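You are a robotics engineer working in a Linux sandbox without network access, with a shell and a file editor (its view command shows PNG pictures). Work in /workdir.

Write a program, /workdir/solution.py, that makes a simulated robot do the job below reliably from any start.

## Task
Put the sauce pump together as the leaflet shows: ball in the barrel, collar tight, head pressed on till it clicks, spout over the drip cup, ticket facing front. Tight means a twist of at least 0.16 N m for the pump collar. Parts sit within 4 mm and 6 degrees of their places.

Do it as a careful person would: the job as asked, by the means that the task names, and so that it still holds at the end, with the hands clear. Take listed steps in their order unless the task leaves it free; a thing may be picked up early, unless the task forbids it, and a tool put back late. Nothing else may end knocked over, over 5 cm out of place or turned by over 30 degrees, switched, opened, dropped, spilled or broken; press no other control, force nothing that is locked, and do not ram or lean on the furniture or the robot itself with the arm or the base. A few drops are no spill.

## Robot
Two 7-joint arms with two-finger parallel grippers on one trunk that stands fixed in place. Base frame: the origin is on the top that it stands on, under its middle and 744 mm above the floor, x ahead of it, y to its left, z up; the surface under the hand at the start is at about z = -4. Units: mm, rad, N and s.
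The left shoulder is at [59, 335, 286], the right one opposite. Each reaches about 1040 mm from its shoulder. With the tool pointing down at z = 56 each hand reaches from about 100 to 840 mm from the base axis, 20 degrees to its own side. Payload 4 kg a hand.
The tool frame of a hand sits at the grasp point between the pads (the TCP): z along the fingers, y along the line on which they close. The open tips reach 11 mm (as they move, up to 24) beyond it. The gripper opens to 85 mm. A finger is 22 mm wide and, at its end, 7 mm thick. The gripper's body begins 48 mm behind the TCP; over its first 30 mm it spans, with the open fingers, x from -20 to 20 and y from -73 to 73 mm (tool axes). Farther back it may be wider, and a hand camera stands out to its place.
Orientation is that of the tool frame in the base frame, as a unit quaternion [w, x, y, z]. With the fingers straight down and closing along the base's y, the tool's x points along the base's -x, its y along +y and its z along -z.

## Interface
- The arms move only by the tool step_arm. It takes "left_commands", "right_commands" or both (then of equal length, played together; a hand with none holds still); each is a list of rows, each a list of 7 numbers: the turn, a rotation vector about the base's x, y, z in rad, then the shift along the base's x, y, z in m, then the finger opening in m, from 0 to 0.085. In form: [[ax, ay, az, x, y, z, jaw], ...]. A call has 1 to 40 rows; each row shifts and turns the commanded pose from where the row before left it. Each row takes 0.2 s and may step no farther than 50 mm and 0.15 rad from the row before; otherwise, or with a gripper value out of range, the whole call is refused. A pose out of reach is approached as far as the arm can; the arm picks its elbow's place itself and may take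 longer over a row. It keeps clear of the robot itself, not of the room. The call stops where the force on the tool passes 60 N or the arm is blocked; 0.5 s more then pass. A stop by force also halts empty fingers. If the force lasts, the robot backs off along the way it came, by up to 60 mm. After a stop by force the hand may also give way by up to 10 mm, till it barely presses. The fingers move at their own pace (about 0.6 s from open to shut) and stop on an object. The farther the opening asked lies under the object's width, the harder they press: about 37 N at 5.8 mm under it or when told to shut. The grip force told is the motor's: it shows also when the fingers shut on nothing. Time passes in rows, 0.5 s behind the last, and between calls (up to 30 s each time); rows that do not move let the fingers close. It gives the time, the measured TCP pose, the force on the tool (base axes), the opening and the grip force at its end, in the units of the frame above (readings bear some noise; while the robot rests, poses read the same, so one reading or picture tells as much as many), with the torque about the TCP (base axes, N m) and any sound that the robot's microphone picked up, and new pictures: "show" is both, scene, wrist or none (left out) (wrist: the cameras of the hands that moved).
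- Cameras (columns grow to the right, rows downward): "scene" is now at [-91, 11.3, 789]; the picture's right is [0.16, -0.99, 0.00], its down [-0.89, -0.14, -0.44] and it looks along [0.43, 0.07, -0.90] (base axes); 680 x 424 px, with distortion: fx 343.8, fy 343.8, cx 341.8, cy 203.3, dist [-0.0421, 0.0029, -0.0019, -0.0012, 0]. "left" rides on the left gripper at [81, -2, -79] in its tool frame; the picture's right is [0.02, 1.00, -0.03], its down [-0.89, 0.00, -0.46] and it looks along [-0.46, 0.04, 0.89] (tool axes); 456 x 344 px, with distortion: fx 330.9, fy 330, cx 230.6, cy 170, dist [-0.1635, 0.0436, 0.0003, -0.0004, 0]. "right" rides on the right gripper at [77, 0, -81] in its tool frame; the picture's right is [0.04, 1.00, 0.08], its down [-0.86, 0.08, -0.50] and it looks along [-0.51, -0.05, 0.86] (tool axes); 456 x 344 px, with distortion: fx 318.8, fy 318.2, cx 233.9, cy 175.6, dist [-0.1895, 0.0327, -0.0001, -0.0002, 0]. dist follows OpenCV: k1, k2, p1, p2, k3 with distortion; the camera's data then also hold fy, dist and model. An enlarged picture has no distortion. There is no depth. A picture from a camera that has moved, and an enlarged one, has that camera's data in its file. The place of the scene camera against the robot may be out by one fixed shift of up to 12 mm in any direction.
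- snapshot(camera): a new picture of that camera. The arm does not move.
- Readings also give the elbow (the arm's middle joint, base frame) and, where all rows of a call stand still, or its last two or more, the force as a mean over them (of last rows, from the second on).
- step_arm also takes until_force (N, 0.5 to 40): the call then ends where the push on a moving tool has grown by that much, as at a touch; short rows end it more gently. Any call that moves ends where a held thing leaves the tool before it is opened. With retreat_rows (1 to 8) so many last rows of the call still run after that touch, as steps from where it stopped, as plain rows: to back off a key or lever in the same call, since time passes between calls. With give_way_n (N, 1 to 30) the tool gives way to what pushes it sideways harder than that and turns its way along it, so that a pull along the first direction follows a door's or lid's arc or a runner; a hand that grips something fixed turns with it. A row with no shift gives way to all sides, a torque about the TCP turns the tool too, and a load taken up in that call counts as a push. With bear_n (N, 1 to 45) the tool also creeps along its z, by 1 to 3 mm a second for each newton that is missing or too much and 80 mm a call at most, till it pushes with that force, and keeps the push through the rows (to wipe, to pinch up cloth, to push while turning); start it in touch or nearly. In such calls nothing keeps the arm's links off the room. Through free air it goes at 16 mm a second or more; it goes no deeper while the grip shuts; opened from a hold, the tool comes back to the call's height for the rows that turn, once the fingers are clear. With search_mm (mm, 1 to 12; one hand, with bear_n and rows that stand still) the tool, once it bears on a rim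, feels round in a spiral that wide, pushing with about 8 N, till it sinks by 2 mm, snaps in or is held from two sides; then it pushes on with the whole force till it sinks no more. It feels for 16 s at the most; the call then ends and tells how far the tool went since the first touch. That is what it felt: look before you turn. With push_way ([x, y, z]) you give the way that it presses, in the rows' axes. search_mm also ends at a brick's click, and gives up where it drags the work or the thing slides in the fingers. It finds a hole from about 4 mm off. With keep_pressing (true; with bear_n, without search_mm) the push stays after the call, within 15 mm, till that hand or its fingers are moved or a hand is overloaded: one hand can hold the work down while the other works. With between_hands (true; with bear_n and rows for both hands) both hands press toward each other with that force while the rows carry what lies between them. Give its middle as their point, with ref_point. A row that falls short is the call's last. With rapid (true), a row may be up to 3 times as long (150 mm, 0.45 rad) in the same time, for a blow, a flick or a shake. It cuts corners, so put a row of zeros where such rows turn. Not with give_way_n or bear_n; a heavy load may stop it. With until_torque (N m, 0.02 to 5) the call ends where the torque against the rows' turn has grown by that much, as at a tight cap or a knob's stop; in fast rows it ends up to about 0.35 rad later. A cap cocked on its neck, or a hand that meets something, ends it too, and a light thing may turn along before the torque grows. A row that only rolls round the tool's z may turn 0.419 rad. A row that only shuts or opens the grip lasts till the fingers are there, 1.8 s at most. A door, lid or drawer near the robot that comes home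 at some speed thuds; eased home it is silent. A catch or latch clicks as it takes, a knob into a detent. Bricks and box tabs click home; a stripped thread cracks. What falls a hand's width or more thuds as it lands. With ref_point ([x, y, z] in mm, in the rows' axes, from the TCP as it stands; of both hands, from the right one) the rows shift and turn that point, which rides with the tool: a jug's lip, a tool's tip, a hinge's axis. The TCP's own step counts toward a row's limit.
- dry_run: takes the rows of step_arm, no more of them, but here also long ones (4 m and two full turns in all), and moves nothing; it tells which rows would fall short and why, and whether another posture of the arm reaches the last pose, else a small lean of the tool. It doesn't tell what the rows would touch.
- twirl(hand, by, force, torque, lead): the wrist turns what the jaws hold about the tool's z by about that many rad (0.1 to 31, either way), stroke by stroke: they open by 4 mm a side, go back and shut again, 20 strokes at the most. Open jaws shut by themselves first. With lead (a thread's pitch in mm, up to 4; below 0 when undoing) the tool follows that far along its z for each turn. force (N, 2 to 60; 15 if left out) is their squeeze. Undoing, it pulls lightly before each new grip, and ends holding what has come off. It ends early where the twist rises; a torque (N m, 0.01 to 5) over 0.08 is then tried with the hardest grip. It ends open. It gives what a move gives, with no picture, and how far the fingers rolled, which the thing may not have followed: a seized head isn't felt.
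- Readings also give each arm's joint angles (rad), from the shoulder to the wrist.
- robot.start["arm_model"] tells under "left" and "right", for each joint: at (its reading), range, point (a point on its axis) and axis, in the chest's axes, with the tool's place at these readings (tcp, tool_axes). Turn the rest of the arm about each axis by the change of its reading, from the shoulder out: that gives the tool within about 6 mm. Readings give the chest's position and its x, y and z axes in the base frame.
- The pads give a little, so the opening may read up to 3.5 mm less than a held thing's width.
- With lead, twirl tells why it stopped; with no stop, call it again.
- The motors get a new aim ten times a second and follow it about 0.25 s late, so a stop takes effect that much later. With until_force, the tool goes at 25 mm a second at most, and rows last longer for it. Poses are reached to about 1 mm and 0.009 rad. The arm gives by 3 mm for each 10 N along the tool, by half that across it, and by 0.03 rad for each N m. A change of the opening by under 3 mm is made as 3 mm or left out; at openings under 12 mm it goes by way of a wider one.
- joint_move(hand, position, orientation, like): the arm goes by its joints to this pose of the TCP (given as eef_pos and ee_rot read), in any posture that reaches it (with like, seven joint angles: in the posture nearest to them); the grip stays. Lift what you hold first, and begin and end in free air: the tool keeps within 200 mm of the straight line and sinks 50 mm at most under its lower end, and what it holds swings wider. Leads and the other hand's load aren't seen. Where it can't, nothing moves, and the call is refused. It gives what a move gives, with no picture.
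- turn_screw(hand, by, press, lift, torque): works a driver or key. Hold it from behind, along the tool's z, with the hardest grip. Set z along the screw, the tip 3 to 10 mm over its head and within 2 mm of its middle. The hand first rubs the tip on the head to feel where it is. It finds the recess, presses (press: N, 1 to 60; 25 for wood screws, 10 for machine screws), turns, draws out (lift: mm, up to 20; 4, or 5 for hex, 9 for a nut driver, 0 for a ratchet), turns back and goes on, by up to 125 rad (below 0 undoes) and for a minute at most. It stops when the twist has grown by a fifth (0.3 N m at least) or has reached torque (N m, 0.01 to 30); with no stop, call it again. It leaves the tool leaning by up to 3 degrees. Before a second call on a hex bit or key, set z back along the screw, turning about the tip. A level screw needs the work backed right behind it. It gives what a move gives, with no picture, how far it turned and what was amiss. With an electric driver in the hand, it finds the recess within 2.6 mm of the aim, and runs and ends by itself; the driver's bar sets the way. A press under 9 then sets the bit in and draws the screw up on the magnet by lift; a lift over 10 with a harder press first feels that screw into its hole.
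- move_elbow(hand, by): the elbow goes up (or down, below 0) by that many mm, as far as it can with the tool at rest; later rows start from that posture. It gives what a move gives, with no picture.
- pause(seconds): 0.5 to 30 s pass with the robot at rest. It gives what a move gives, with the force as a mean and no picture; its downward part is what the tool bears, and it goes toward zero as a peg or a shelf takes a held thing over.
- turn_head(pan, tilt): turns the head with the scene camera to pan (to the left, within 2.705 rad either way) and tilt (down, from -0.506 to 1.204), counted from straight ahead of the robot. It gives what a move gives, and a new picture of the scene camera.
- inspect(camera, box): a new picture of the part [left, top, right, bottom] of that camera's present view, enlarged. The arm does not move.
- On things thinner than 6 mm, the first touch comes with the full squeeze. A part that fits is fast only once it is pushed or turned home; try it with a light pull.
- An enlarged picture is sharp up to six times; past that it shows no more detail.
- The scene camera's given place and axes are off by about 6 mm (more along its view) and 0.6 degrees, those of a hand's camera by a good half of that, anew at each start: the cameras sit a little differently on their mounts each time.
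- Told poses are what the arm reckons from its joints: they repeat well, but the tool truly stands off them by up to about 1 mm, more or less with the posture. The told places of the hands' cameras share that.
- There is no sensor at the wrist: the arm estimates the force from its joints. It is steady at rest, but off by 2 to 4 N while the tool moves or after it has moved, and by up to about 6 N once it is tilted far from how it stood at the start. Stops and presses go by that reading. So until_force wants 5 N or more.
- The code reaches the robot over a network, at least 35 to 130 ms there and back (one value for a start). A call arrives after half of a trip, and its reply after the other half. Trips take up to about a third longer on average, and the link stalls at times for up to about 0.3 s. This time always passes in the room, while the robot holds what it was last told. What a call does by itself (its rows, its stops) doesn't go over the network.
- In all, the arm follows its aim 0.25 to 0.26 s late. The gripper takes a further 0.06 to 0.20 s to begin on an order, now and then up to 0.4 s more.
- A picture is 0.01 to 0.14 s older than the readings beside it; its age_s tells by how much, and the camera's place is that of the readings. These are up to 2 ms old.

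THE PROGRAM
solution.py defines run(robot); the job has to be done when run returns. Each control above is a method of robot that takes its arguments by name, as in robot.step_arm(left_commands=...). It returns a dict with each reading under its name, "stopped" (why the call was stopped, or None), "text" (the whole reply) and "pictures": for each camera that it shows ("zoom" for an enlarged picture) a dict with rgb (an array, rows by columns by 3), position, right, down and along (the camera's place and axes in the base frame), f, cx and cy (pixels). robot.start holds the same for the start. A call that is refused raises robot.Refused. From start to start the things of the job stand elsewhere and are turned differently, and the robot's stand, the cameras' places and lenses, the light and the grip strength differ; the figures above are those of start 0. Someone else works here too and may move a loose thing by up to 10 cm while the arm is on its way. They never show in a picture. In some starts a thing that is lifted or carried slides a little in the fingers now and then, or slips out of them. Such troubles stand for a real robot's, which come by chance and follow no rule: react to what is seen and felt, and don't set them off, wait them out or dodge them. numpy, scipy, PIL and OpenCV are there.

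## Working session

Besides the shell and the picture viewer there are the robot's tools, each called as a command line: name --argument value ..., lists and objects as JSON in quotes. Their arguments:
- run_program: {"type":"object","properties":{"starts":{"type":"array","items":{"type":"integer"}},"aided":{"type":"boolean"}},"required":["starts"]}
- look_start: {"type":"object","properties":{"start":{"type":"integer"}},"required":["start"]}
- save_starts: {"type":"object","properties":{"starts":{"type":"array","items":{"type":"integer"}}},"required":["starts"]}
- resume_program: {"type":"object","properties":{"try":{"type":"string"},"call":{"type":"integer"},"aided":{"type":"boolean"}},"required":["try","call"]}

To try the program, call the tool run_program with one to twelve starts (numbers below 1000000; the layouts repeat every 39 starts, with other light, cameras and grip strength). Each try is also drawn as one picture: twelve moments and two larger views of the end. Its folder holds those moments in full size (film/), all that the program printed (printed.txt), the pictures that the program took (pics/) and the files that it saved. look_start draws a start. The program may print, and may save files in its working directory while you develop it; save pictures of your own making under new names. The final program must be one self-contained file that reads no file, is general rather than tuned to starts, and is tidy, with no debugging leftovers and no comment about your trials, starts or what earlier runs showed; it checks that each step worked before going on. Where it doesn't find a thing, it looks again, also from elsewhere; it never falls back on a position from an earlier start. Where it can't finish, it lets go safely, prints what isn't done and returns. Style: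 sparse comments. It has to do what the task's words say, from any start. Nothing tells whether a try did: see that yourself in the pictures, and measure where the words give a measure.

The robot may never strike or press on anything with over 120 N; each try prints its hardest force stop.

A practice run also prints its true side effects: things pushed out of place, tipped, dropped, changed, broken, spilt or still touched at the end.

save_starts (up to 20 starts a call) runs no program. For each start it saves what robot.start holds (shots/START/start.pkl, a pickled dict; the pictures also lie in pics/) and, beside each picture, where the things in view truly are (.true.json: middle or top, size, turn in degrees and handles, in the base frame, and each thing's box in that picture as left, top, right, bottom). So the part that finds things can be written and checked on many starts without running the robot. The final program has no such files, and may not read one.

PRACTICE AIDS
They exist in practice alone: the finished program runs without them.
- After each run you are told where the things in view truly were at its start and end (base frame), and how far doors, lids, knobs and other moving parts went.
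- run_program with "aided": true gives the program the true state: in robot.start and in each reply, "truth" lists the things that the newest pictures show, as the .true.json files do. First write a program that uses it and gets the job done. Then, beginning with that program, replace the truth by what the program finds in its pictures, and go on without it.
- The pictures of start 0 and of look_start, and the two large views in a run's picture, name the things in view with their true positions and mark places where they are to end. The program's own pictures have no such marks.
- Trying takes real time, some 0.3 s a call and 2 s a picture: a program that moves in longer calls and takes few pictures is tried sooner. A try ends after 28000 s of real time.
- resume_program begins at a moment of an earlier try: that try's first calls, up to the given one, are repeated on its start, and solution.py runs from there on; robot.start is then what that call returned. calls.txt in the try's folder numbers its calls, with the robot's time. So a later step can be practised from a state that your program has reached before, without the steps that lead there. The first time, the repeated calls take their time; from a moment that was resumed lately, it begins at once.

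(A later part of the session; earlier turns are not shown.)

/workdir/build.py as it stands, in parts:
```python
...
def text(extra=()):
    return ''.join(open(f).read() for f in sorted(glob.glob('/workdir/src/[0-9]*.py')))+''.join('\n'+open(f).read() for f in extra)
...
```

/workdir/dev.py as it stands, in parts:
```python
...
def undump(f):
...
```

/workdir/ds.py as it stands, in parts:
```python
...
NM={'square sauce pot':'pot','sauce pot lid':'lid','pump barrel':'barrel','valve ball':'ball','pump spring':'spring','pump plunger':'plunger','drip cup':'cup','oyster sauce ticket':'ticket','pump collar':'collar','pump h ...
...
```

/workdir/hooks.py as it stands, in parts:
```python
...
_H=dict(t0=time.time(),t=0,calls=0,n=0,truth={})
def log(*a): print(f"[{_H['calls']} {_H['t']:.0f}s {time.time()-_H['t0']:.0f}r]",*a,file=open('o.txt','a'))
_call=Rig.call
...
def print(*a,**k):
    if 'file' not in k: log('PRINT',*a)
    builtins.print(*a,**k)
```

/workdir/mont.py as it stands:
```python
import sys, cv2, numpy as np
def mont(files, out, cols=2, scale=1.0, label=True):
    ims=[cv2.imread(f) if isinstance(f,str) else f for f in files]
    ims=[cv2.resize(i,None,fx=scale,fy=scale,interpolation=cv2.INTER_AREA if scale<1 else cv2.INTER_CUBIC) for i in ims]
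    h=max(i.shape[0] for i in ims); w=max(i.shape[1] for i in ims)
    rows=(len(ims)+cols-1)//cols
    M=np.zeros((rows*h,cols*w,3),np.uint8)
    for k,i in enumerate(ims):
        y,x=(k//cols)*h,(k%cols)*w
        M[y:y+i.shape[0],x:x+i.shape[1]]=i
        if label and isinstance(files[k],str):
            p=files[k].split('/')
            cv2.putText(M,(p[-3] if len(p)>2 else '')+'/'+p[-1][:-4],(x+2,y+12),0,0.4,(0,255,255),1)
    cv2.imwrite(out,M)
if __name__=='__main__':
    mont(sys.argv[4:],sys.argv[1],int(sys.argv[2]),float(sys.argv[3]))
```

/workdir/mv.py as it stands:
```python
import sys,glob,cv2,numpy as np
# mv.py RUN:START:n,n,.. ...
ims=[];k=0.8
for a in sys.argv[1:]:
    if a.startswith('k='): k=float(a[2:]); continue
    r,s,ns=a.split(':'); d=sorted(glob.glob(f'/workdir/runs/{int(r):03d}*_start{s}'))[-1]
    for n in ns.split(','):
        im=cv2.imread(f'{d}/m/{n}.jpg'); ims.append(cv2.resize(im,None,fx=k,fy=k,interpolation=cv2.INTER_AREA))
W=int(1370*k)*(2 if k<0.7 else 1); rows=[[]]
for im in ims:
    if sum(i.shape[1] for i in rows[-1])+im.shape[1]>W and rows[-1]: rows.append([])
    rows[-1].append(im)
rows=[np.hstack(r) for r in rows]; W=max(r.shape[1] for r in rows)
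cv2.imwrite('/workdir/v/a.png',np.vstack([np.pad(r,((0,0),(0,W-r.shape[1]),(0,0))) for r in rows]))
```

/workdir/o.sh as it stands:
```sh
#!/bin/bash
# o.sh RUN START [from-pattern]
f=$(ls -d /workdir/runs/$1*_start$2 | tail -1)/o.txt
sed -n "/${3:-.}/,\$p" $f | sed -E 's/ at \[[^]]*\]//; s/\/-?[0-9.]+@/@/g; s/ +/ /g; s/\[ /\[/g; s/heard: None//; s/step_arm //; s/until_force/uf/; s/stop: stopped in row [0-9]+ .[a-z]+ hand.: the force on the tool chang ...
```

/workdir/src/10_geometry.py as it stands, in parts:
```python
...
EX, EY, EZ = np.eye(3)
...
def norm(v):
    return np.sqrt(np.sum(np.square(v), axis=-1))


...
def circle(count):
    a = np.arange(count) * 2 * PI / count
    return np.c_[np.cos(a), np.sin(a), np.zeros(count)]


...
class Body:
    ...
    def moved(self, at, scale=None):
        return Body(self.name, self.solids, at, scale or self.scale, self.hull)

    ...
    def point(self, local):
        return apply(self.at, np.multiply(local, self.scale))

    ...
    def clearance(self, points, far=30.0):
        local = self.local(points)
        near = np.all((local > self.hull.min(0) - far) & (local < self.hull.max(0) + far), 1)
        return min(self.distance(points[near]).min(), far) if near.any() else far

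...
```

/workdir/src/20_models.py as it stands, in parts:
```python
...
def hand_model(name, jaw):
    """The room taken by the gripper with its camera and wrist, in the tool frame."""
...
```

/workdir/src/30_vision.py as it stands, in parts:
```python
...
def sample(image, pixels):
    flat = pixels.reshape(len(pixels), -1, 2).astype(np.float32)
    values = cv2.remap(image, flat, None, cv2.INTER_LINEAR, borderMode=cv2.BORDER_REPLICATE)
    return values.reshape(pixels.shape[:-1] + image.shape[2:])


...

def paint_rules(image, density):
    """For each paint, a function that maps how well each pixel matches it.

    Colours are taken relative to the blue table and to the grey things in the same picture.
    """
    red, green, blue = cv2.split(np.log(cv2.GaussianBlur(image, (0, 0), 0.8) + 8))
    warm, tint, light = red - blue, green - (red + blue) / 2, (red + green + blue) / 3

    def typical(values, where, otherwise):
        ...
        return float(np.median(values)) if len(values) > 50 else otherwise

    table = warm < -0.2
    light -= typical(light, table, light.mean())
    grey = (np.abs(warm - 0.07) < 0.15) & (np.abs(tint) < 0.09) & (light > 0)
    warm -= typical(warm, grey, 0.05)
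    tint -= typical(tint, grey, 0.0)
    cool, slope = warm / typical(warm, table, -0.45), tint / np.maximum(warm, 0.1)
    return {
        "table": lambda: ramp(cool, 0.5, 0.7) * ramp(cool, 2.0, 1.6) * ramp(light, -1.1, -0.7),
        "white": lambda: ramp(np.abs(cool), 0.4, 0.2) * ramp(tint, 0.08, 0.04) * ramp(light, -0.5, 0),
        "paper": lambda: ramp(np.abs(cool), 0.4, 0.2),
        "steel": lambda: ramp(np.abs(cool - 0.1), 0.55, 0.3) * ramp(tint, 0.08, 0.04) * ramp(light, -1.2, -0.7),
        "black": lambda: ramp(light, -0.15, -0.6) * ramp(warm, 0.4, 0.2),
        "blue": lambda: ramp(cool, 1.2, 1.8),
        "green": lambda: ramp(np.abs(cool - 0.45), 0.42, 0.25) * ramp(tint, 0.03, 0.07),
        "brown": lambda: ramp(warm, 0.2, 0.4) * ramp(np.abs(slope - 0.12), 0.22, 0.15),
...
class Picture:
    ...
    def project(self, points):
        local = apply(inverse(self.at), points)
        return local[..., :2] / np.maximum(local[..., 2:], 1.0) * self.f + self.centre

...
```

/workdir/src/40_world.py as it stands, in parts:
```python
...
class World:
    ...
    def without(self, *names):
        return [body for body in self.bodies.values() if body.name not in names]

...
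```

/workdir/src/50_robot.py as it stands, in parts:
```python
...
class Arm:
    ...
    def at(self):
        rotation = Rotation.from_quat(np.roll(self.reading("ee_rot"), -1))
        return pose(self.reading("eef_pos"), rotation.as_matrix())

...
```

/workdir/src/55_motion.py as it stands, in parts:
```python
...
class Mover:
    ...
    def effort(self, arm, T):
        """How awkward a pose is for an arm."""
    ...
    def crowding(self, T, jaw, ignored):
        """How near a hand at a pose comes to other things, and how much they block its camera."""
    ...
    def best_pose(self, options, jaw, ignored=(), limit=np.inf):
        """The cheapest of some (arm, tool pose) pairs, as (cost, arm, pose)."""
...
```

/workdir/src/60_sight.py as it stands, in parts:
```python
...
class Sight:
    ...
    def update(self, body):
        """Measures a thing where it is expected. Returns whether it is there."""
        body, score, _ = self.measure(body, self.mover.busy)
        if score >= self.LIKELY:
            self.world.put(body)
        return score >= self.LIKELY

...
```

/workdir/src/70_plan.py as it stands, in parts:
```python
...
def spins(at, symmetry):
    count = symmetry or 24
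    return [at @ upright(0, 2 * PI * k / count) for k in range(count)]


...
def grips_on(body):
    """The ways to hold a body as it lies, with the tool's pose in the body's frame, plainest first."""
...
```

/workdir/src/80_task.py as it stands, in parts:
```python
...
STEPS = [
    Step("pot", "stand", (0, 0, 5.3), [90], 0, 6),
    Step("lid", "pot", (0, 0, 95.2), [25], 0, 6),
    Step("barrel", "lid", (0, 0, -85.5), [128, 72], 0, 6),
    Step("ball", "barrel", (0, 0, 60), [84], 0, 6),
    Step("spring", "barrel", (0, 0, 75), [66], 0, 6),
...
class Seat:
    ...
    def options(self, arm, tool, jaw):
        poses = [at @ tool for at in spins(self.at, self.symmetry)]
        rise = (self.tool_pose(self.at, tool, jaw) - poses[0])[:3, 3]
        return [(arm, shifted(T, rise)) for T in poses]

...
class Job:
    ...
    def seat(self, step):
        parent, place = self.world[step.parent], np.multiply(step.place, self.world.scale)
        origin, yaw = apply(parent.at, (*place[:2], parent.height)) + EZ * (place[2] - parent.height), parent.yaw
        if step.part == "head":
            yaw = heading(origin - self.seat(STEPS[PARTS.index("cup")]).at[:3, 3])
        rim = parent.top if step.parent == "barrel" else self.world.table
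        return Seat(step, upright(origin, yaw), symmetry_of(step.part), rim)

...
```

```bash
cd /workdir && for s in 1 2 3 4 5; do echo == $s; ./o.sh 026 $s "STEP ball" | grep -E -B1 "NEG" | grep " m"; ./o.sh 026 $s "STEP spring" | grep -A2 "'uf': 6.0" | head -3 | tail -2; done; W=150 ./o.sh 026 3 "STEP pot" | head -50
```

```text
== 1
[245 222s 301r] m32 spring 0.01 s0.15@0.1 r0.00@0.3 tilt 1.0 err [166.4 71.2 95. ]
[376 402s 600r] right {'bear_n': 20} pos [345.5, 37.6, 235.7] F [0.2, -1.7, 17.9] open 0.0 stop: heard: snap
[382 406s 606r] m49 head 0.83 s0.86@1.0 l0.73@1.0 r0.89@1.0 tilt 2.0 err [0.4 2.4 -1. ]
== 2
[246 228s 301r] m33 spring 0.01 s0.10@0.1 r0.00@0.3 tilt 0.9 err [199.9 48. 87.9]
== 3
[291 237s 335r] m41 spring 0.01 s0.10@0.1 l0.00@0.3 tilt 2.1 err [200.1 46.1 89.9]
[359 307s 424r] right {'bear_n': 20} pos [293.3, 168.6, 212.4] F [-1.2, -1.0, 21.0] open 0.0 stop: 
[360 309s 430r] right {'bear_n': 32} pos [293.6, 168.9, 212.3] F [-2.3, -2.7, 31.6] open 0.0 stop: 
== 4
[279 245s 323r] m33 spring 0.15 s0.00@0.0 r0.15@0.2 tilt 0.5 err [-111.5 39.5 87.2]
== 5
[263 223s 303r] m35 spring 0.00 s0.05@0.1 r0.00@0.3 tilt 0.4 err [-109.9 138.5 89.9]
[119 72s 156r] STEP pot
[119 72s 156r] miss pot 212.2 -5.4 30.3
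[129 72s 161r] plan pot 0.0r left cost 1.5 grip 0.0 tilt 0 roll 0.5
[135 110s 168r] m22 pot 0.85 s0.86@0.9 l0.83@0.9 r0.86@0.8 tilt 0.5 err [1. 0.9 1.3]
[137 114s 171r] left {'uf': 8.0} pos [428.8, 302.9, 103.0] F [0.6, 0.4, 0.6] open 16.4 stop: 
[144 120s 180r] m23 pot 0.72 s0.85@0.7 l0.74@0.6 r0.59@0.8 tilt 0.4 err [-0.3 -0.3 1.5]
[148 122s 184r] m24 pot 0.74 s0.78@0.6 l0.79@0.6 r0.66@0.8 tilt 1.0 err [3. 0.1 0.7]
[152 124s 187r] m25 pot 0.61 s0.86@0.6 l0.48@0.6 r0.49@0.8 tilt 0.7 err [3.1 0.7 -1.5]
[156 125s 191r] m26 pot 0.78 s0.74@0.7 l0.84@0.6 r0.76@0.8 tilt 1.8 err [0.5 0.2 0.1]
[160 127s 195r] m27 pot 0.79 s0.72@0.6 l0.86@0.6 r0.80@0.8 tilt 0.3 err [0.7 0.8 0.5]
[160 127s 195r] PRINT Trouble with the pot: the pot does not line up.
[165 130s 200r] m28 pot 0.80 s0.74@0.7 l0.81@0.6 r0.83@0.8 tilt 0.1 err [0.8 0.3 0.6]
[167 136s 207r] left {'uf': 6} pos [290.1, 118.6, 108.4] F [0.3, 0.6, 0.0] open 2.9 TOUCH 
[172 139s 211r] m29 pot 0.81 s0.89@0.5 l0.78@0.8 r0.81@0.8 tilt 0.6 err [0.6 -0.4 -0.8]
[172 139s 211r] miss pot 0.6 -0.4 0.7
[172 139s 211r] STEP lid
[172 139s 211r] miss lid 233.4 -97.2 9.8
[181 139s 216r] plan lid 0.0r right cost 3.8 grip 0.9 tilt 12 roll -0.0
[185 149s 222r] PRINT Trouble with the lid: there is no clear way for the right hand.
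[185 149s 222r] miss lid 233.4 -97.2 9.8
[194 149s 227r] plan lid 0.0r left cost 5.0 grip 2.6 tilt 24 roll -0.3
[200 157s 234r] m30 lid 0.80 s0.80@0.6 l0.82@1.0 r0.72@0.7 tilt 0.1 err [0.6 0.9 0.2]
[202 161s 236r] left {'uf': 8.0} pos [221.7, 387.0, 36.4] F [1.2, -1.4, 1.3] open 53.2 stop: 
[209 167s 246r] m31 lid 0.76 s0.75@0.8 l0.77@1.0 r0.74@0.7 tilt 0.5 err [0.2 -0.1 -0.4]
[211 171s 250r] left {'uf': 6} pos [295.7, 167.7, 135.0] F [0.7, -0.7, 1.7] open 39.3 TOUCH 
[216 174s 254r] m32 lid 0.81 s0.81@0.9 l0.80@1.0 r0.83@1.0 tilt 0.1 err [0.1 0.8 0.3]
[216 174s 254r] miss lid 0.7 0.4 0.1
[216 174s 254r] STEP barrel
[216 174s 254r] miss barrel 286.0 -10.9 0.2
[223 174s 258r] plan barrel 0.0r left cost 0.5 grip 0.0 tilt 0 roll 0.5
[230 180s 264r] m33 barrel 0.61 s0.62@1.0 l0.51@1.0 r0.75@1.0 tilt 0.2 err [0.5 0.6 0.6]
[232 183s 266r] left {'uf': 8.0} pos [326.0, -116.3, 144.2] F [1.2, -0.7, -0.2] open 43.2 stop: 
[239 190s 278r] m34 barrel 0.60 s0.69@0.6 l0.48@0.8 r0.77@0.4 tilt 0.5 err [0.4 0.8 -0.1]
[244 194s 284r] m35 barrel 0.58 s0.64@0.5 l0.43@0.7 r0.74@0.6 tilt 0.1 err [0.4 0.8 0.1]
[246 199s 291r] left {'uf': 6} pos [293.0, 166.4, 154.5] F [0.6, 0.6, 0.1] open 28.3 TOUCH 
[251 202s 296r] m36 barrel 0.56 s0.57@0.4 l0.53@0.7 r0.64@0.6 tilt 0.7 err [0.8 0.5 -0.1]
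[251 202s 296r] miss barrel 0.7 0.2 0.7
[256 208s 301r] m37 ball 0.90 l0.90@1.0 tilt 0.0 err [65.1 310.8 74.2]
[256 208s 301r] NEG 0.9035067524434718
[256 208s 301r] STEP ball
[256 208s 301r] miss ball 317.7 -68.6 0.0
[263 208s 306r] plan ball 0.1r left cost 0.9 grip 0.0 tilt 0 roll 1.5
[269 214s 312r] m38 ball 0.59 s0.74@0.5 l0.68@1.0 r0.45@1.0 tilt 0.0 err [0.4 -0. -0.1]
[271 218s 314r] left {'uf': 8.0} pos [227.3, -144.4, 34.2] F [1.3, -0.5, 0.0] open 26.8 stop: 
[278 224s 323r] m39 ball 0.73 s0.59@0.6 l0.77@0.9 r0.00@0.0 tilt 0.3 err [0.6 0.7 0.8]
[280 227s 325r] left {'uf': 6} pos [293.1, 167.1, 167.6] F [1.9, -0.4, -0.7] open 13.3 stop: 
[287 234s 331r] m40 ball 0.87 l0.87@1.0 tilt 0.0 err [-0.8 -0. 2.8]
[287 234s 331r] miss ball 0.5 2.0 0.0
[291 237s 335r] m41 spring 0.01 s0.10@0.1 l0.00@0.3 tilt 2.1 err [200.1 46.1 89.9]
[291 237s 335r] NEG 0.009345350541708089
```

```bash
cd /workdir && for s in 1 2 3 4 5; do echo == $s; ./o.sh 026 $s "miss barrel" | grep -E -B1 "NEG" | grep " m.*ball"; ./o.sh 026 $s "STEP spring" | grep -m1 -A2 "'uf': 6}" | tail -2; done; python3 mv.py k=0.9 26:3:37,40,41 26:2:37;  W=150 ./o.sh 026 3 "STEP plunger" | head -50
```

```text
== 1
[212 191s 265r] m28 ball 0.86 r0.86@1.0 tilt 0.0 err [-5. 237.8 81.3]
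[274 245s 334r] m36 spring 0.56 s0.72@0.1 r0.53@0.2 tilt 0.7 err [-0.7 -1. -0.2]
[280 249s 340r] m37 spring 0.30 s0.86@0.1 r0.29@0.3 tilt 7.7 err [-1.6 -3.1 0.7]
== 2
[213 198s 267r] m29 ball 0.89 r0.89@1.0 tilt 0.0 err [26.7 243.4 76.4]
[272 251s 331r] m36 spring 0.53 s0.53@0.1 r0.53@0.1 tilt 0.3 err [0.1 -1.1 -0.1]
[278 256s 337r] m37 spring 0.27 s0.75@0.1 r0.24@0.3 tilt 6.3 err [-0.9 -3. 0.4]
== 3
[256 208s 301r] m37 ball 0.90 l0.90@1.0 tilt 0.0 err [65.1 310.8 74.2]
[320 272s 372r] m44 spring 0.56 s0.80@0.1 r0.54@0.2 tilt 0.9 err [-1.4 1. 0.2]
[326 276s 377r] m45 spring 0.37 s0.80@0.1 r0.33@0.2 tilt 5.1 err [-3.8 1.6 0.7]
== 4
[245 215s 287r] m29 ball 0.91 r0.91@1.0 tilt 0.0 err [38.3 227.5 74.6]
[305 266s 351r] m36 spring 0.00 s0.00@0.0 r0.00@0.0 tilt 0.0 err [-4.1 -0.9 -0.8]
[311 271s 356r] m37 spring 0.18 s0.42@0.1 r0.18@0.3 tilt 5.3 err [-1.8 -2.3 -0.2]
== 5
[222 190s 262r] m29 ball 0.82 r0.82@1.0 tilt 0.0 err [-4.2 258.5 77.2]
[292 246s 334r] m39 spring 0.31 s0.00@0.0 r0.32@0.1 tilt 0.6 err [-2.4 -2.5 -0.1]
[298 250s 339r] m40 spring 0.16 s0.00@0.0 r0.16@0.2 tilt 1.5 err [-0.8 -2.6 -0.3]
[326 276s 377r] STEP plunger
[326 276s 377r] miss plunger 186.8 -123.5 0.1
[331 276s 381r] plan plunger 0.0r right cost 0.7 grip 0.0 tilt 0 roll -1.1
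[337 281s 387r] m46 plunger 0.57 s0.61@0.8 l0.39@0.7 r0.60@1.0 tilt 0.2 err [0.6 0. 1.5]
[339 286s 390r] right {'uf': 8.0} pos [239.3, -13.0, 56.2] F [-0.5, -0.3, 0.8] open 25.2 stop: 
[346 292s 401r] m47 plunger 0.54 s0.48@0.5 l0.74@0.5 r0.49@0.8 tilt 0.2 err [-0.3 0.1 1.1]
[348 295s 406r] right {'uf': 16} pos [292.5, 167.4, 183.2] F [-0.7, -2.5, 13.5] open 10.8 stop: 
[354 300s 414r] m48 plunger 0.54 s0.56@0.9 l0.47@0.7 r0.55@0.8 tilt 0.4 err [-0.8 0.1 1.5]
[354 300s 414r] miss plunger 0.8 3.7 0.4
[358 304s 419r] right {'uf': 6.0} pos [292.6, 167.8, 215.7] F [-0.2, 0.7, 1.1] open 0.0 TOUCH 
[359 307s 424r] right {'bear_n': 20} pos [293.3, 168.6, 212.4] F [-1.2, -1.0, 21.0] open 0.0 stop: 
[360 309s 430r] right {'bear_n': 32} pos [293.6, 168.9, 212.3] F [-2.3, -2.7, 31.6] open 0.0 stop: 
[361 311s 439r] right {'bear_n': 45} pos [293.9, 170.0, 212.1] F [-3.3, -4.8, 45.1] open 0.0 stop: 
[367 315s 447r] m49 plunger 0.45 s0.49@0.8 l0.41@0.7 r0.46@0.8 tilt 0.2 err [-0.5 0.3 1.3]
[367 315s 447r] miss plunger 0.9 0.5 0.2
[367 315s 447r] STEP collar
[367 315s 447r] miss collar 354.5 -115.4 0.3
[371 315s 449r] plan collar 0.3r left cost 3.3 grip 0.9 tilt 12 roll -1.5
[381 339s 468r] m50 collar 0.81 l0.84@1.0 r0.76@0.8 tilt 0.6 err [0.6 -0.4 0.8]
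[383 342s 470r] left {'uf': 8.0} pos [89.5, -127.0, 40.5] F [-0.2, -0.7, 1.1] open 63.2 stop: 
[390 351s 483r] m51 collar 0.73 s0.87@0.3 l0.74@1.0 r0.71@0.9 tilt 0.3 err [0.2 0.6 -0.1]
[394 353s 487r] m52 collar 0.74 s0.89@0.3 l0.72@1.0 r0.74@0.9 tilt 0.3 err [-0. 0.3 0.7]
[396 358s 495r] left {'uf': 6} pos [293.8, 162.3, 165.8] F [1.1, 0.2, 0.3] open 49.7 TOUCH 
[401 361s 500r] m53 collar 0.69 s0.82@0.3 l0.71@0.8 r0.65@0.8 tilt 0.3 err [0.9 0.4 -0.4]
[401 361s 500r] miss collar 0.7 8.7 0.3
[406 367s 504r] left {'uf': 8.0} pos [292.4, 166.6, 161.4] F [-0.1, -0.4, 0.3] open 64.0 stop: 
[407 443s 679r] twirl left {'hand': 'left', 'by': 20, 'force': 25, 'torque': 0.4, 'lead': 4} pos [291.4, 167.7, 154.2] F [0.2, 2.7, 1.8] open 71.2 sto
[411 444s 683r] m54 lid 0.82 s0.87@0.5 l0.92@0.4 r0.71@0.5 tilt 0.3 err [-0.4 -0.2 1.2]
[414 444s 684r] m55 collar 0.51 s0.65@0.6 l0.64@0.8 r0.26@0.9 tilt 0.7 err [-0.9 0.3 2.2]
[414 444s 684r] miss collar 0.8 0.8 0.7
[414 444s 684r] STEP head
[414 444s 684r] miss head 424.8 -181.2 15.8
[416 444s 686r] plan head 0.0r left cost 2.3 grip 0.9 tilt 12 roll 1.6
[423 457s 695r] m56 head 0.39 s0.36@0.7 l0.37@1.0 r0.47@0.6 tilt 1.1 err [2.2 4.3 0.3]
[425 460s 698r] left {'uf': 8.0} pos [126.4, -223.2, 33.7] F [0.3, -0.3, 1.6] open 46.4 stop: 
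[432 468s 709r] m57 head 0.35 s0.43@0.8 l0.24@1.0 r0.43@0.8 tilt 1.0 err [-0.6 -1.6 -1. ]
[436 469s 715r] m58 head 0.30 s0.40@0.8 l0.24@1.0 r0.30@0.8 tilt 0.3 err [-0.1 -1.3 -0.7]
[438 473s 722r] left {'uf': 6} pos [296.1, 168.5, 221.5] F [0.5, 0.5, 0.4] open 31.6 TOUCH 
[443 475s 727r] m59 head 0.01 s-0.01@1.0 l0.02@1.0 r0.00@1.0 tilt 1.6 err [-6.7 -0.1 37.9]
[452 489s 739r] m60 head 0.01 s-0.00@1.0 l0.02@1.0 r0.01@0.9 tilt 1.4 err [-5.7 -0.5 38.4]
[477 502s 761r] m61 head 0.07 s0.00@0.6 l0.28@0.4 r-0.00@0.6 tilt 2.0 err [-16.1 17.5 -145. ]
[504 524s 798r] m62 head 0.00 s0.00@1.0 r0.00@0.8 tilt 0.9 err [-112.9 -146.4 -148.2]
[506 524s 820r] m63 head 0.00 s0.00@1.0 r0.00@1.0 tilt 91.0 err [-78.1 -148.5 -142.6]
[508 524s 831r] m64 head 0.00 s0.00@0.9 r0.00@0.8 tilt 89.0 err [-90.5 -155.4 -145.4]
[533 566s 852r] PRINT Trouble with the head: the head is nowhere to be seen.
[559 583s 880r] m65 head 0.06 s0.00@0.6 l0.17@0.4 r0.00@0.5 tilt 179.9 err [-28.2 20.9 -150.7]
[586 605s 940r] m66 head 0.00 s0.00@1.0 r0.00@1.0 tilt 89.9 err [-80.1 -148.6 -141. ]
[588 605s 941r] m67 head 0.00 s0.00@0.9 r0.00@0.8 tilt 90.8 err [-99.5 -155. -144.8]
[613 650s 973r] PRINT Trouble with the head: the head is nowhere to be seen.
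[663 689s 1034r] m68 head 0.00 s0.00@1.0 r0.00@0.9 tilt 2.1 err [-64.5 -135.8 -148.2]
```

View /workdir/v/a.png

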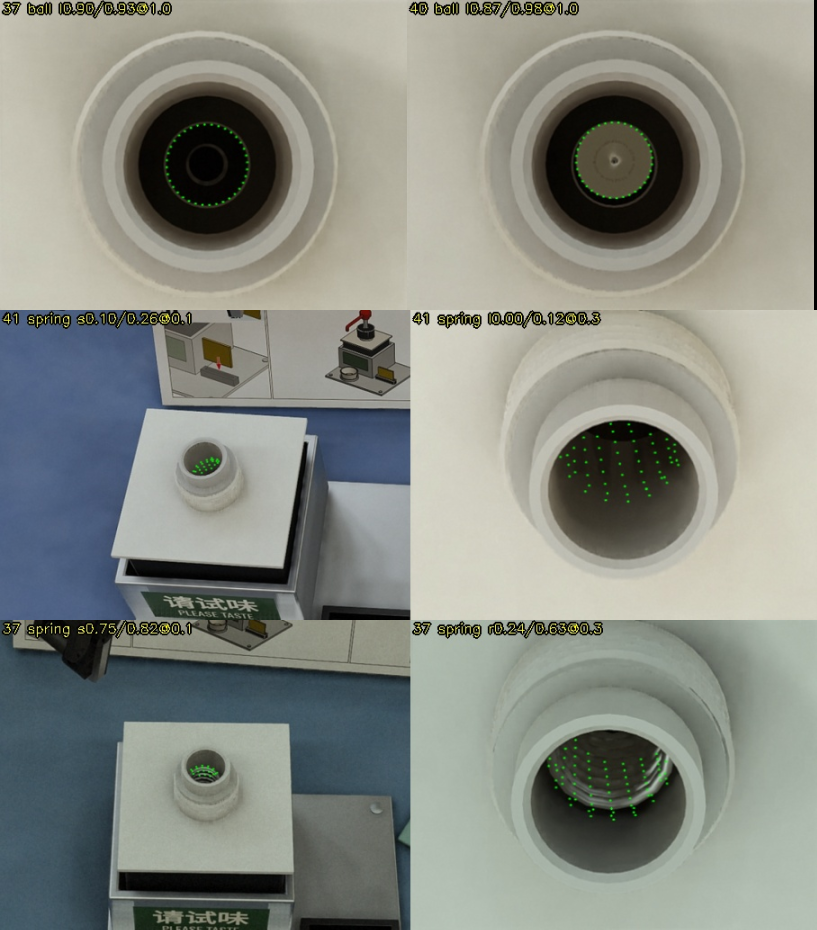

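```bash
cd /workdir && cat > t9.py <<'EOF'
from dev import *
import re
for f in sorted(glob.glob('runs/02[356]_start*/o.txt')):
    for l in open(f):
        m=re.search(r' m(\d+) (ball|spring) ',l)
        if not m: continue
        P,B,R,L=undump(f[:-5]+f'm/{m[1]}.pkl')
        for p in P:
            bar=[b for b in p.screens if b.name=='barrel']
            if bar and p.at[2,2]<-0.995 and norm((B[0].middle-bar[0].middle)[:2])<6 and B[0].top<bar[0].top:
                b=bar[0]
                li=lambda r,z: sample(p.image,p.project(b.point(circle(48)*r+EZ*z))).mean(1)
                rim=li(16,116).mean()
                print(f[5:-6],m[1],m[2],int(rim),'ball',np.array([np.median(li(r,70))/rim for r in (2,3,4,5)]),'spr',np.array([np.median(li(r,109))/rim for r in (7.5,8,8.5,9,9.5,10,10.5)]))
EOF
python3 t9.py; python3 mv.py k=0.8 26:3:56,58,59
```

```text
023_start0 26 ball 143 ball [0.48 0.47 0.47 0.47] spr [0.09 0.09 0.09 0.09 0.09 0.09 0.09]
023_start0 31 spring 135 ball [0.38 0.23 0.47 0.47] spr [0.04 0.27 0.34 0.53 0.73 0.63 0.41]
025_start0 27 ball 152 ball [0.47 0.46 0.46 0.46] spr [0.09 0.09 0.09 0.09 0.08 0.08 0.14]
025_start0 32 spring 149 ball [0.31 0.33 0.48 0.48] spr [0.05 0.28 0.41 0.47 0.6  0.73 0.51]
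025_start1 31 ball 159 ball [0.45 0.44 0.44 0.44] spr [0.1  0.1  0.1  0.1  0.1  0.09 0.24]
025_start1 38 spring 149 ball [0.24 0.33 0.41 0.41] spr [0.03 0.25 0.38 0.44 0.36 0.43 0.42]
025_start2 30 ball 136 ball [0.42 0.38 0.37 0.37] spr [0.07 0.06 0.06 0.06 0.06 0.06 0.09]
025_start2 34 spring 147 ball [0.23 0.32 0.36 0.36] spr [0.21 0.25 0.31 0.47 0.47 0.4  0.32]
026_start1 28 ball 132 ball [0.01 0.09 0.03 0.02] spr [0.08 0.08 0.08 0.08 0.08 0.07 0.25]
026_start1 31 ball 152 ball [0.43 0.42 0.41 0.42] spr [0.09 0.09 0.09 0.09 0.09 0.08 0.22]
026_start2 29 ball 120 ball [0.   0.05 0.02 0.02] spr [0.07 0.07 0.06 0.07 0.06 0.07 0.1 ]
026_start2 32 ball 134 ball [0.42 0.38 0.37 0.38] spr [0.07 0.06 0.06 0.06 0.05 0.06 0.11]
026_start3 37 ball 146 ball [0.01 0.02 0.03 0.03] spr [0.07 0.07 0.07 0.07 0.07 0.08 0.17]
026_start3 40 ball 141 ball [0.55 0.52 0.51 0.52] spr [0.07 0.06 0.07 0.07 0.07 0.08 0.18]
026_start4 29 ball 173 ball [0.01 0.07 0.04 0.03] spr [0.07 0.07 0.07 0.07 0.07 0.07 0.11]
026_start4 32 ball 163 ball [0.41 0.4  0.39 0.39] spr [0.11 0.09 0.08 0.08 0.08 0.08 0.16]
026_start5 29 ball 142 ball [0.02 0.02 0.02 0.02] spr [0.06 0.06 0.06 0.05 0.06 0.09 0.12]
026_start5 34 ball 131 ball [0.44 0.41 0.4  0.41] spr [0.05 0.05 0.05 0.05 0.05 0.06 0.14]
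```

View /workdir/v/a.png

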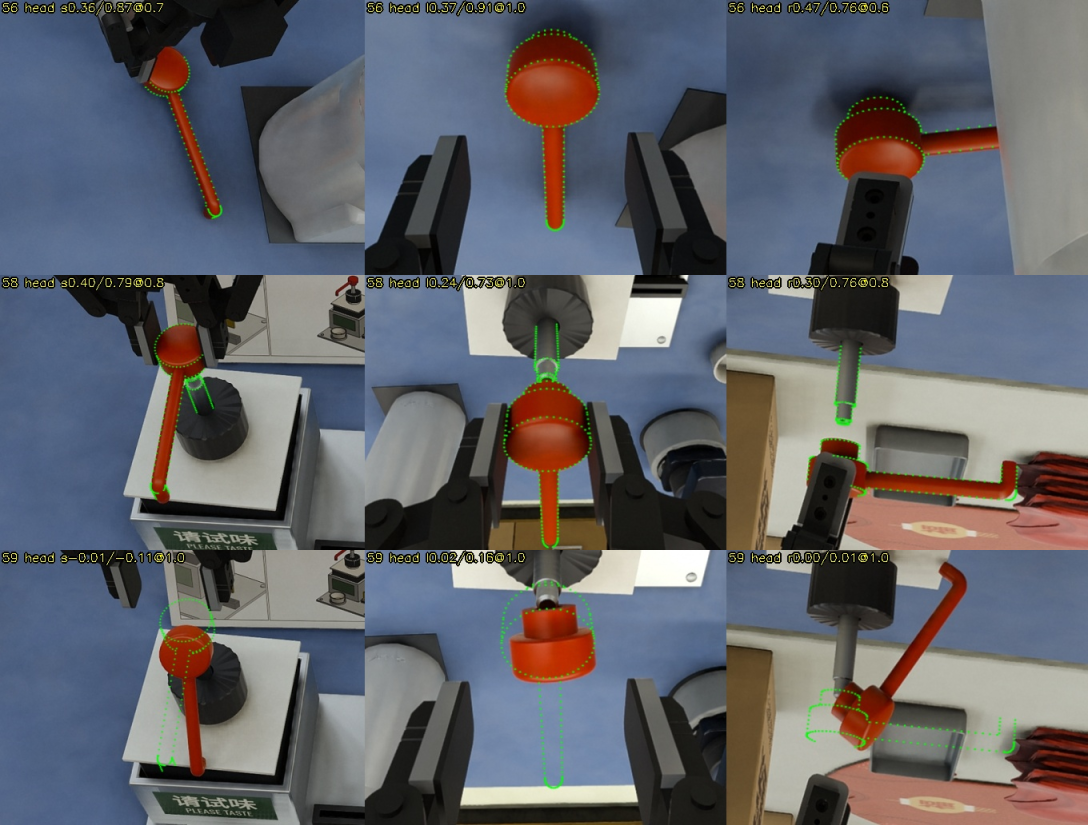

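```bash
cd /workdir && python3 mv.py k=0.8 26:3:23,25
```

```text
(no output)
```

View /workdir/v/a.png

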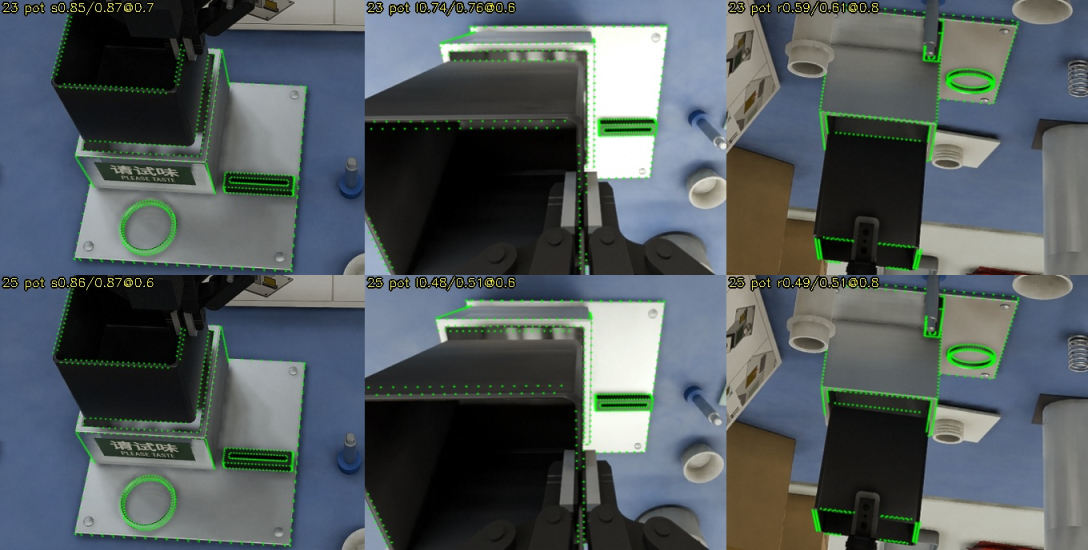

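```bash
cd /workdir && grep -E " lid |plan|DRY" runs/026_start7/o.txt | cut -c1-190 | head -8; grep -E "DRY|PRINT" runs/026_start3/o.txt | cut -c1-200 | head -12; cat > st.py <<'EOF'
# load a pickled Job state offline
import sys,types,pickle,build,time
def load(f):
    m=types.ModuleType('<run_path>'); sys.modules['<run_path>']=m
    exec(compile(build.text(['/workdir/hooks.py']).replace("file=open('o.txt','a')","file=sys.stdout"),'sol','exec'),m.__dict__)
    return m,pickle.load(open(f,'rb'))[0]
EOF
cat > t10.py <<'EOF'
from st import *
m,j=load('runs/026_start7/state_lid.pkl'); globals().update({k:v for k,v in m.__dict__.items() if k[0]!='_'})
b=j.world['lid']; print(b.origin,b.axis,b.yaw,[ (x.name,x.origin) for x in j.world.without() if x.name[:3] in('car','lea')])
arm=j.rig.arms[0]
for g in grips_on(b):
    if g.jaw>50 and g.cost<9:
        T=min((at@g.tool for at in spins(b.at,4)),key=lambda T:j.mover.effort(arm,T)); e=j.mover.effort(arm,T)
        if e<99: print(round(g.cost,1),round(e,1),j.mover.crowding(T,g.jaw,['lid']),[(x.name,round(hand_model('hand',g.jaw).moved(T).clearance(x.cloud))) for x in j.world.without('lid')+j.rig.fixtures if hand_model('hand',g.jaw).moved(T).clearance(x.cloud)<20], j.mover.best_pose(j.seat(STEPS[1]).options(arm,g.tool,g.width),g.jaw,['lid'])[0])
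EOF
python3 t10.py
```

```text
[69 74s 100r] m4 lid 0.43 s0.63/0.69@0.2 l0.38/0.40@0.2 r0.37/0.54@0.4 at [541.6  16.   13.2] tilt 1.9 err [ 413.6 -447.     6.2]
[74 91s 106r] m5 lid 0.48 s0.73/0.77@0.2 l0.73/0.76@0.1 r0.27/0.70@0.3 at [547.9  18.6   7.7] tilt 4.2 err [ 419.9 -444.4    0.7]
[76 91s 108r] m6 lid 0.42 s0.41/0.52@0.2 r0.44/0.44@0.2 at [563.9 260.9  10.4] tilt 2.3 err [ 435.9 -202.1    3.4]
[78 91s 112r] m7 lid 0.37 s0.50/0.58@0.4 r0.20/0.25@0.4 at [558.7 262.9   8.1] tilt 177.5 err [ 430.7 -200.1    1.1]
[81 91s 114r] m8 lid 0.46 s0.60/0.62@0.5 l0.02/0.03@0.3 r0.67/0.68@0.5 at [538.   84.6  21. ] tilt 174.1 err [ 410.  -378.4   14. ]
[84 91s 116r] m9 lid 0.26 s0.42/0.46@0.5 l-0.05/-0.09@0.3 r0.25/0.39@1.0 at [532.6 -46.7   7.7] tilt 177.8 err [ 404.6 -509.7    0.7]
[116 107s 157r] plan pot 0.0r left cost 0.8 grip 0.0 tilt 1 roll -0.6
[138 136s 187r] miss lid 262.6 -101.5 5.6
[160 127s 195r] PRINT Trouble with the pot: the pot does not line up.
[185 149s 222r] PRINT Trouble with the lid: there is no clear way for the right hand.
[533 566s 852r] PRINT Trouble with the head: the head is nowhere to be seen.
[613 650s 973r] PRINT Trouble with the head: the head is nowhere to be seen.
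[696 734s 1091r] PRINT Trouble with the head: the head is nowhere to be seen.
[780 816s 1211r] PRINT Trouble with the head: the head is nowhere to be seen.
[858 897s 1323r] PRINT Trouble with the head: the head is nowhere to be seen.
[858 897s 1323r] PRINT Stopped because the head could not be put in its place. Not done: head, cup, ticket.
[0 0s 0r] PRINT [548.4  18.7  -5.3] [-0.1 -0.   1. ] 1.4825260560024947 [('leaflet', array([573.4, 113.2,  -7.5])), ('carton 0', array([ 612.5, -304.1,   -7.5])), ('carton 1', array([612.7, 625.4,  -7.5])), ('carton 2', array([521.2, 959.4,  -7.5]))]
[548.4  18.7  -5.3] [-0.1 -0.   1. ] 1.4825260560024947 [('leaflet', array([573.4, 113.2,  -7.5])), ('carton 0', array([ 612.5, -304.1,   -7.5])), ('carton 1', array([612.7, 625.4,  -7.5])), ('carton 2', array([521.2, 959.4,  -7.5]))]
[0 0s 0r] PRINT 0.0 0.4 inf [('leaflet', -18)] 0.09875989154963302
0.0 0.4 inf [('leaflet', -18)] 0.09875989154963302
[0 0s 0r] PRINT 0.0 0.4 inf [('leaflet', -18)] 0.09875989154963302
0.0 0.4 inf [('leaflet', -18)] 0.09875989154963302
[0 0s 0r] PRINT 0.9 0.4 inf [('leaflet', -15)] 0.38789068472594507
0.9 0.4 inf [('leaflet', -15)] 0.38789068472594507
[0 0s 0r] PRINT 0.9 0.4 inf [('leaflet', -15)] 0.1322638998984055
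0.9 0.4 inf [('leaflet', -15)] 0.1322638998984055
[0 0s 0r] PRINT 0.9 0.4 inf [('leaflet', -15)] 0.38789068472594507
0.9 0.4 inf [('leaflet', -15)] 0.38789068472594507
[0 0s 0r] PRINT 0.9 0.4 inf [('leaflet', -15)] 0.1322638998984055
0.9 0.4 inf [('leaflet', -15)] 0.1322638998984055
[0 0s 0r] PRINT 2.6 0.5 inf [('leaflet', -3)] 0.530126204904654
2.6 0.5 inf [('leaflet', -3)] 0.530126204904654
[0 0s 0r] PRINT 2.6 0.6 inf [('leaflet', -15), ('carton 0', 15)] 0.16677104119798852
2.6 0.6 inf [('leaflet', -15), ('carton 0', 15)] 0.16677104119798852
[0 0s 0r] PRINT 2.6 0.5 inf [('leaflet', -3)] 0.530126204904654
2.6 0.5 inf [('leaflet', -3)] 0.530126204904654
[0 0s 0r] PRINT 2.6 0.6 inf [('leaflet', -15), ('carton 0', 15)] 0.16677104119798852
2.6 0.6 inf [('leaflet', -15), ('carton 0', 15)] 0.16677104119798852
[0 0s 0r] PRINT 5.0 0.4 inf [('leaflet', -18)] 0.09830865640214165
5.0 0.4 inf [('leaflet', -18)] 0.09830865640214165
[0 0s 0r] PRINT 5.0 0.4 inf [('leaflet', -18)] 0.0996993153565286
5.0 0.4 inf [('leaflet', -18)] 0.0996993153565286
[0 0s 0r] PRINT 5.0 0.4 inf [('leaflet', -18)] 0.0983086564021416
5.0 0.4 inf [('leaflet', -18)] 0.0983086564021416
[0 0s 0r] PRINT 5.0 0.4 inf [('leaflet', -18)] 0.0996993153565286
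5.0 0.4 inf [('leaflet', -18)] 0.0996993153565286
[0 0s 0r] PRINT 5.2 0.5 inf [('leaflet', -2), ('barrel', 20)] 0.9452203946693186
5.2 0.5 inf [('leaflet', -2), ('barrel', 20)] 0.9452203946693186
[0 0s 0r] PRINT 5.2 0.9 inf [('leaflet', -20)] 0.19957688841073784
5.2 0.9 inf [('leaflet', -20)] 0.19957688841073784
[0 0s 0r] PRINT 5.2 0.5 inf [('leaflet', -2), ('barrel', 20)] 0.9452203946693186
5.2 0.5 inf [('leaflet', -2), ('barrel', 20)] 0.9452203946693186
[0 0s 0r] PRINT 5.2 0.9 inf [('leaflet', -20)] 0.19957688841073784
5.2 0.9 inf [('leaflet', -20)] 0.19957688841073784
[0 0s 0r] PRINT 5.9 0.4 inf [('leaflet', -15)] 0.39069790905430357
5.9 0.4 inf [('leaflet', -15)] 0.39069790905430357
[0 0s 0r] PRINT 5.9 0.4 inf [('leaflet', -15)] 0.385253757288305
5.9 0.4 inf [('leaflet', -15)] 0.385253757288305
[0 0s 0r] PRINT 5.9 0.4 inf [('leaflet', -18)] 0.13259887373647458
5.9 0.4 inf [('leaflet', -18)] 0.13259887373647458
[0 0s 0r] PRINT 5.9 0.4 inf [('leaflet', -20)] 0.13240738401188343
5.9 0.4 inf [('leaflet', -20)] 0.13240738401188343
[0 0s 0r] PRINT 5.9 0.4 inf [('leaflet', -15)] 0.39069790905430357
5.9 0.4 inf [('leaflet', -15)] 0.39069790905430357
[0 0s 0r] PRINT 5.9 0.4 inf [('leaflet', -15)] 0.3852537572883051
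5.9 0.4 inf [('leaflet', -15)] 0.3852537572883051
[0 0s 0r] PRINT 5.9 0.4 inf [('leaflet', -18)] 0.13259887373647453
5.9 0.4 inf [('leaflet', -18)] 0.13259887373647453
[0 0s 0r] PRINT 5.9 0.4 inf [('leaflet', -20)] 0.1324073840118834
5.9 0.4 inf [('leaflet', -20)] 0.1324073840118834
[0 0s 0r] PRINT 7.6 0.5 inf [('leaflet', -2)] 0.5496921255912025
7.6 0.5 inf [('leaflet', -2)] 0.5496921255912025
[0 0s 0r] PRINT 7.6 0.6 inf [('leaflet', -20), ('carton 0', 10)] 0.16751495646037537
7.6 0.6 inf [('leaflet', -20), ('carton 0', 10)] 0.16751495646037537
[0 0s 0r] PRINT 7.6 0.5 inf [('leaflet', -2)] 0.5496921255912025
7.6 0.5 inf [('leaflet', -2)] 0.5496921255912025
[0 0s 0r] PRINT 7.6 0.6 inf [('leaflet', -20), ('carton 0', 10)] 0.16751495646037537
7.6 0.6 inf [('leaflet', -20), ('carton 0', 10)] 0.16751495646037537
[0 0s 0r] PRINT 8.4 0.5 inf [('leaflet', -1), ('barrel', 8)] 1.337289330376897
8.4 0.5 inf [('leaflet', -1), ('barrel', 8)] 1.337289330376897
[0 0s 0r] PRINT 8.4 0.7 inf [('leaflet', -20)] 0.22657016448084147
8.4 0.7 inf [('leaflet', -20)] 0.22657016448084147
[0 0s 0r] PRINT 8.4 0.5 inf [('leaflet', -1), ('barrel', 8)] 1.337289330376895
8.4 0.5 inf [('leaflet', -1), ('barrel', 8)] 1.337289330376895
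[0 0s 0r] PRINT 8.4 0.7 inf [('leaflet', -20)] 0.22657016448084147
8.4 0.7 inf [('leaflet', -20)] 0.22657016448084147
```

save_starts --starts '[78,79,80,81,82,83,84,85,86,87,88,89,90,91,92,93,94,95,96,97]'

```text
shots/78: start.pkl, pics/000_scene.true.json, pics/000_right.true.json, pics/000_left.true.json
shots/79: start.pkl, pics/000_scene.true.json, pics/000_right.true.json, pics/000_left.true.json
shots/80: start.pkl, pics/000_scene.true.json, pics/000_right.true.json, pics/000_left.true.json
shots/81: start.pkl, pics/000_scene.true.json, pics/000_right.true.json, pics/000_left.true.json
shots/82: start.pkl, pics/000_scene.true.json, pics/000_right.true.json, pics/000_left.true.json
shots/83: start.pkl, pics/000_scene.true.json, pics/000_right.true.json, pics/000_left.true.json
shots/84: start.pkl, pics/000_scene.true.json, pics/000_right.true.json, pics/000_left.true.json
shots/85: start.pkl, pics/000_scene.true.json, pics/000_right.true.json, pics/000_left.true.json
shots/86: start.pkl, pics/000_scene.true.json, pics/000_right.true.json, pics/000_left.true.json
shots/87: start.pkl, pics/000_scene.true.json, pics/000_right.true.json, pics/000_left.true.json
shots/88: start.pkl, pics/000_scene.true.json, pics/000_right.true.json, pics/000_left.true.json
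shots/89: start.pkl, pics/000_scene.true.json, pics/000_right.true.json, pics/000_left.true.json
shots/90: start.pkl, pics/000_scene.true.json, pics/000_right.true.json, pics/000_left.true.json
shots/91: start.pkl, pics/000_scene.true.json, pics/000_right.true.json, pics/000_left.true.json
shots/92: start.pkl, pics/000_scene.true.json, pics/000_right.true.json, pics/000_left.true.json
shots/93: start.pkl, pics/000_scene.true.json, pics/000_right.true.json, pics/000_left.true.json
shots/94: start.pkl, pics/000_scene.true.json, pics/000_right.true.json, pics/000_left.true.json
shots/95: start.pkl, pics/000_scene.true.json, pics/000_right.true.json, pics/000_left.true.json
shots/96: start.pkl, pics/000_scene.true.json, pics/000_right.true.json, pics/000_left.true.json
shots/97: start.pkl, pics/000_scene.true.json, pics/000_right.true.json, pics/000_left.true.json
```

```bash
cd /workdir && cat truth.py; ls shots | tr '\n' ' '; ls shots/3 shots/3/pics; python3 -c "
import json;d=json.load(open('shots/3/pics/000_scene.true.json'));print(type(d),d.keys() if isinstance(d,dict) else '');print((d['things'] if isinstance(d,dict) else d)[0])"
```

```text
import json,glob,pickle,sys,os
import numpy as np
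def load(s):
    T={}
    for f in glob.glob(f'shots/{s}/pics/*.true.json'):
        for t in json.load(open(f))['things']:
            T[(t['name'],tuple(t['centre']))]=t
    return list(T.values())
if __name__=='__main__':
    S=sorted(int(x) for x in os.listdir('shots'))
    D={}
    for s in S:
        for t in load(s): D.setdefault(t['name'],[]).append((s,t))
    for n,l in D.items():
        print(n,len(l))
        c=np.array([t['centre'] for s,t in l]); z=np.array([t['size'] for s,t in l])
        print('  c',c.min(0),c.max(0),'size',z.min(0),z.max(0),'tilt',max(t['tilt'] for s,t in l), set(k for s,t in l for k in t)-{'name','centre','size','yaw','tilt','foot_top_z','box'})
        if len(l)>10: print('  ',' '.join(f"{s}:({t['centre'][0]:.0f},{t['centre'][1]:.0f},{t['yaw']:.0f})" for s,t in l))
0 1 10 11 12 13 14 15 16 17 18 19 2 3 4 5 6 7 78 79 8 80 81 82 83 84 85 86 87 88 89 9 90 91 92 93 94 95 96 97 shots/3:
pics
start.pkl

shots/3/pics:
000_left.json
000_left.png
000_left.true.json
000_right.json
000_right.png
000_right.true.json
000_scene.json
000_scene.png
000_scene.true.json
<class 'dict'> dict_keys(['time_s', 'things'])
{'name': 'square sauce pot', 'centre': [406.0, 344.0, 49.0], 'size': [98.0, 98.0, 99.0], 'yaw': 117.0, 'tilt': 0, 'foot_top_z': [-1.0, 98.0], 'box': [205, 118, 256, 171]}
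```

```bash
cd /workdir && cat > t11.py <<'EOF'
from ds import *
import inspect as I
src=open('src/30_vision.py').read(); a=src.index('def paint_rules'); b=src.index('    return {',a)
exec(src[a:b].replace('paint_rules','feat')+'    return dict(warm=warm,tint=tint,light=light,cool=cool,slope=slope)')
W={'head':('warm',0.93),'ticket':('warm',0.9),'plunger':('cool',0.95),'board':('tint',0.6),'carton':('warm',0.6),'lid':('light',0.6),'pot':('-light',0.6)}
for n,(k,q) in W.items():
    out=[]
    for s in sorted(int(x) for x in os.listdir('shots')):
        im=cv2.imread(f'shots/{s}/pics/000_scene.png')[:,:,::-1].astype(np.float32); F=feat(im,0.4)
        for t in json.load(open(f'shots/{s}/pics/000_scene.true.json'))['things']:
            if NM.get(t['name'])==n:
                l,u,r,d=t['box']; f={a:v[u:d,l:r].ravel() for a,v in F.items()}; key=f[k.strip('-')]*(-1 if k[0]=='-' else 1); m=key>=np.quantile(key,q)
                out.append([s]+[np.median(f[a][m]) for a in ('warm','slope','tint','cool','light')]); break
    out=np.array(out); print(n,len(out))
    for i,a in enumerate(('warm','slope','tint','cool','light')): print('  ',a,np.quantile(out[:,i+1],[0,.05,.15,.5,.85,.95,1]))
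    if n=='head': print(' '.join(f'{int(o[0])}:{o[2]:.2f}' for o in out))
EOF
python3 t11.py
```

```text
head 40
   warm [1.17 1.22 1.68 2.02 2.43 2.73 3.14]
   slope [-0.57 -0.55 -0.32 -0.16 -0.07 -0.02  0.04]
   tint [-0.76 -0.69 -0.58 -0.31 -0.18 -0.07  0.11]
   cool [-6.67 -6.37 -5.3  -4.06 -3.05 -2.8  -2.46]
   light [-1.04 -1.03 -0.95 -0.81 -0.57 -0.48 -0.34]
0:-0.19 1:-0.29 2:-0.47 3:-0.04 4:-0.32 5:-0.07 6:-0.06 7:-0.55 8:-0.03 9:-0.16 10:-0.21 11:-0.08 12:-0.02 13:-0.08 14:-0.56 15:-0.32 16:-0.08 17:-0.57 18:-0.12 19:-0.33 78:-0.16 79:-0.23 80:-0.21 81:-0.12 82:-0.10 83:-0.00 84:-0.14 85:-0.26 86:-0.19 87:-0.13 88:-0.22 89:-0.10 90:-0.16 91:-0.14 92:-0.53 93:-0.15 94:-0.30 95:-0.19 96:-0.14 97:0.04
ticket 36
   warm [0.36 0.45 0.54 1.66 2.32 2.45 2.53]
   slope [0.33 0.33 0.36 0.42 0.45 0.46 0.47]
   tint [0.14 0.18 0.21 0.71 1.03 1.13 1.2 ]
   cool [-6.07 -5.79 -5.15 -3.21 -1.02 -0.84 -0.79]
   light [-0.88 -0.76 -0.69 -0.39 -0.1   0.04  0.08]Traceback (most recent call last):
  File "/workdir/t11.py", line 12, in <module>
    l,u,r,d=t['box']; f={a:v[u:d,l:r].ravel() for a,v in F.items()}; key=f[k.strip('-')]*(-1 if k[0]=='-' else 1); m=key>=np.quantile(key,q)
            ~^^^^^^^
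KeyError: 'box'
```

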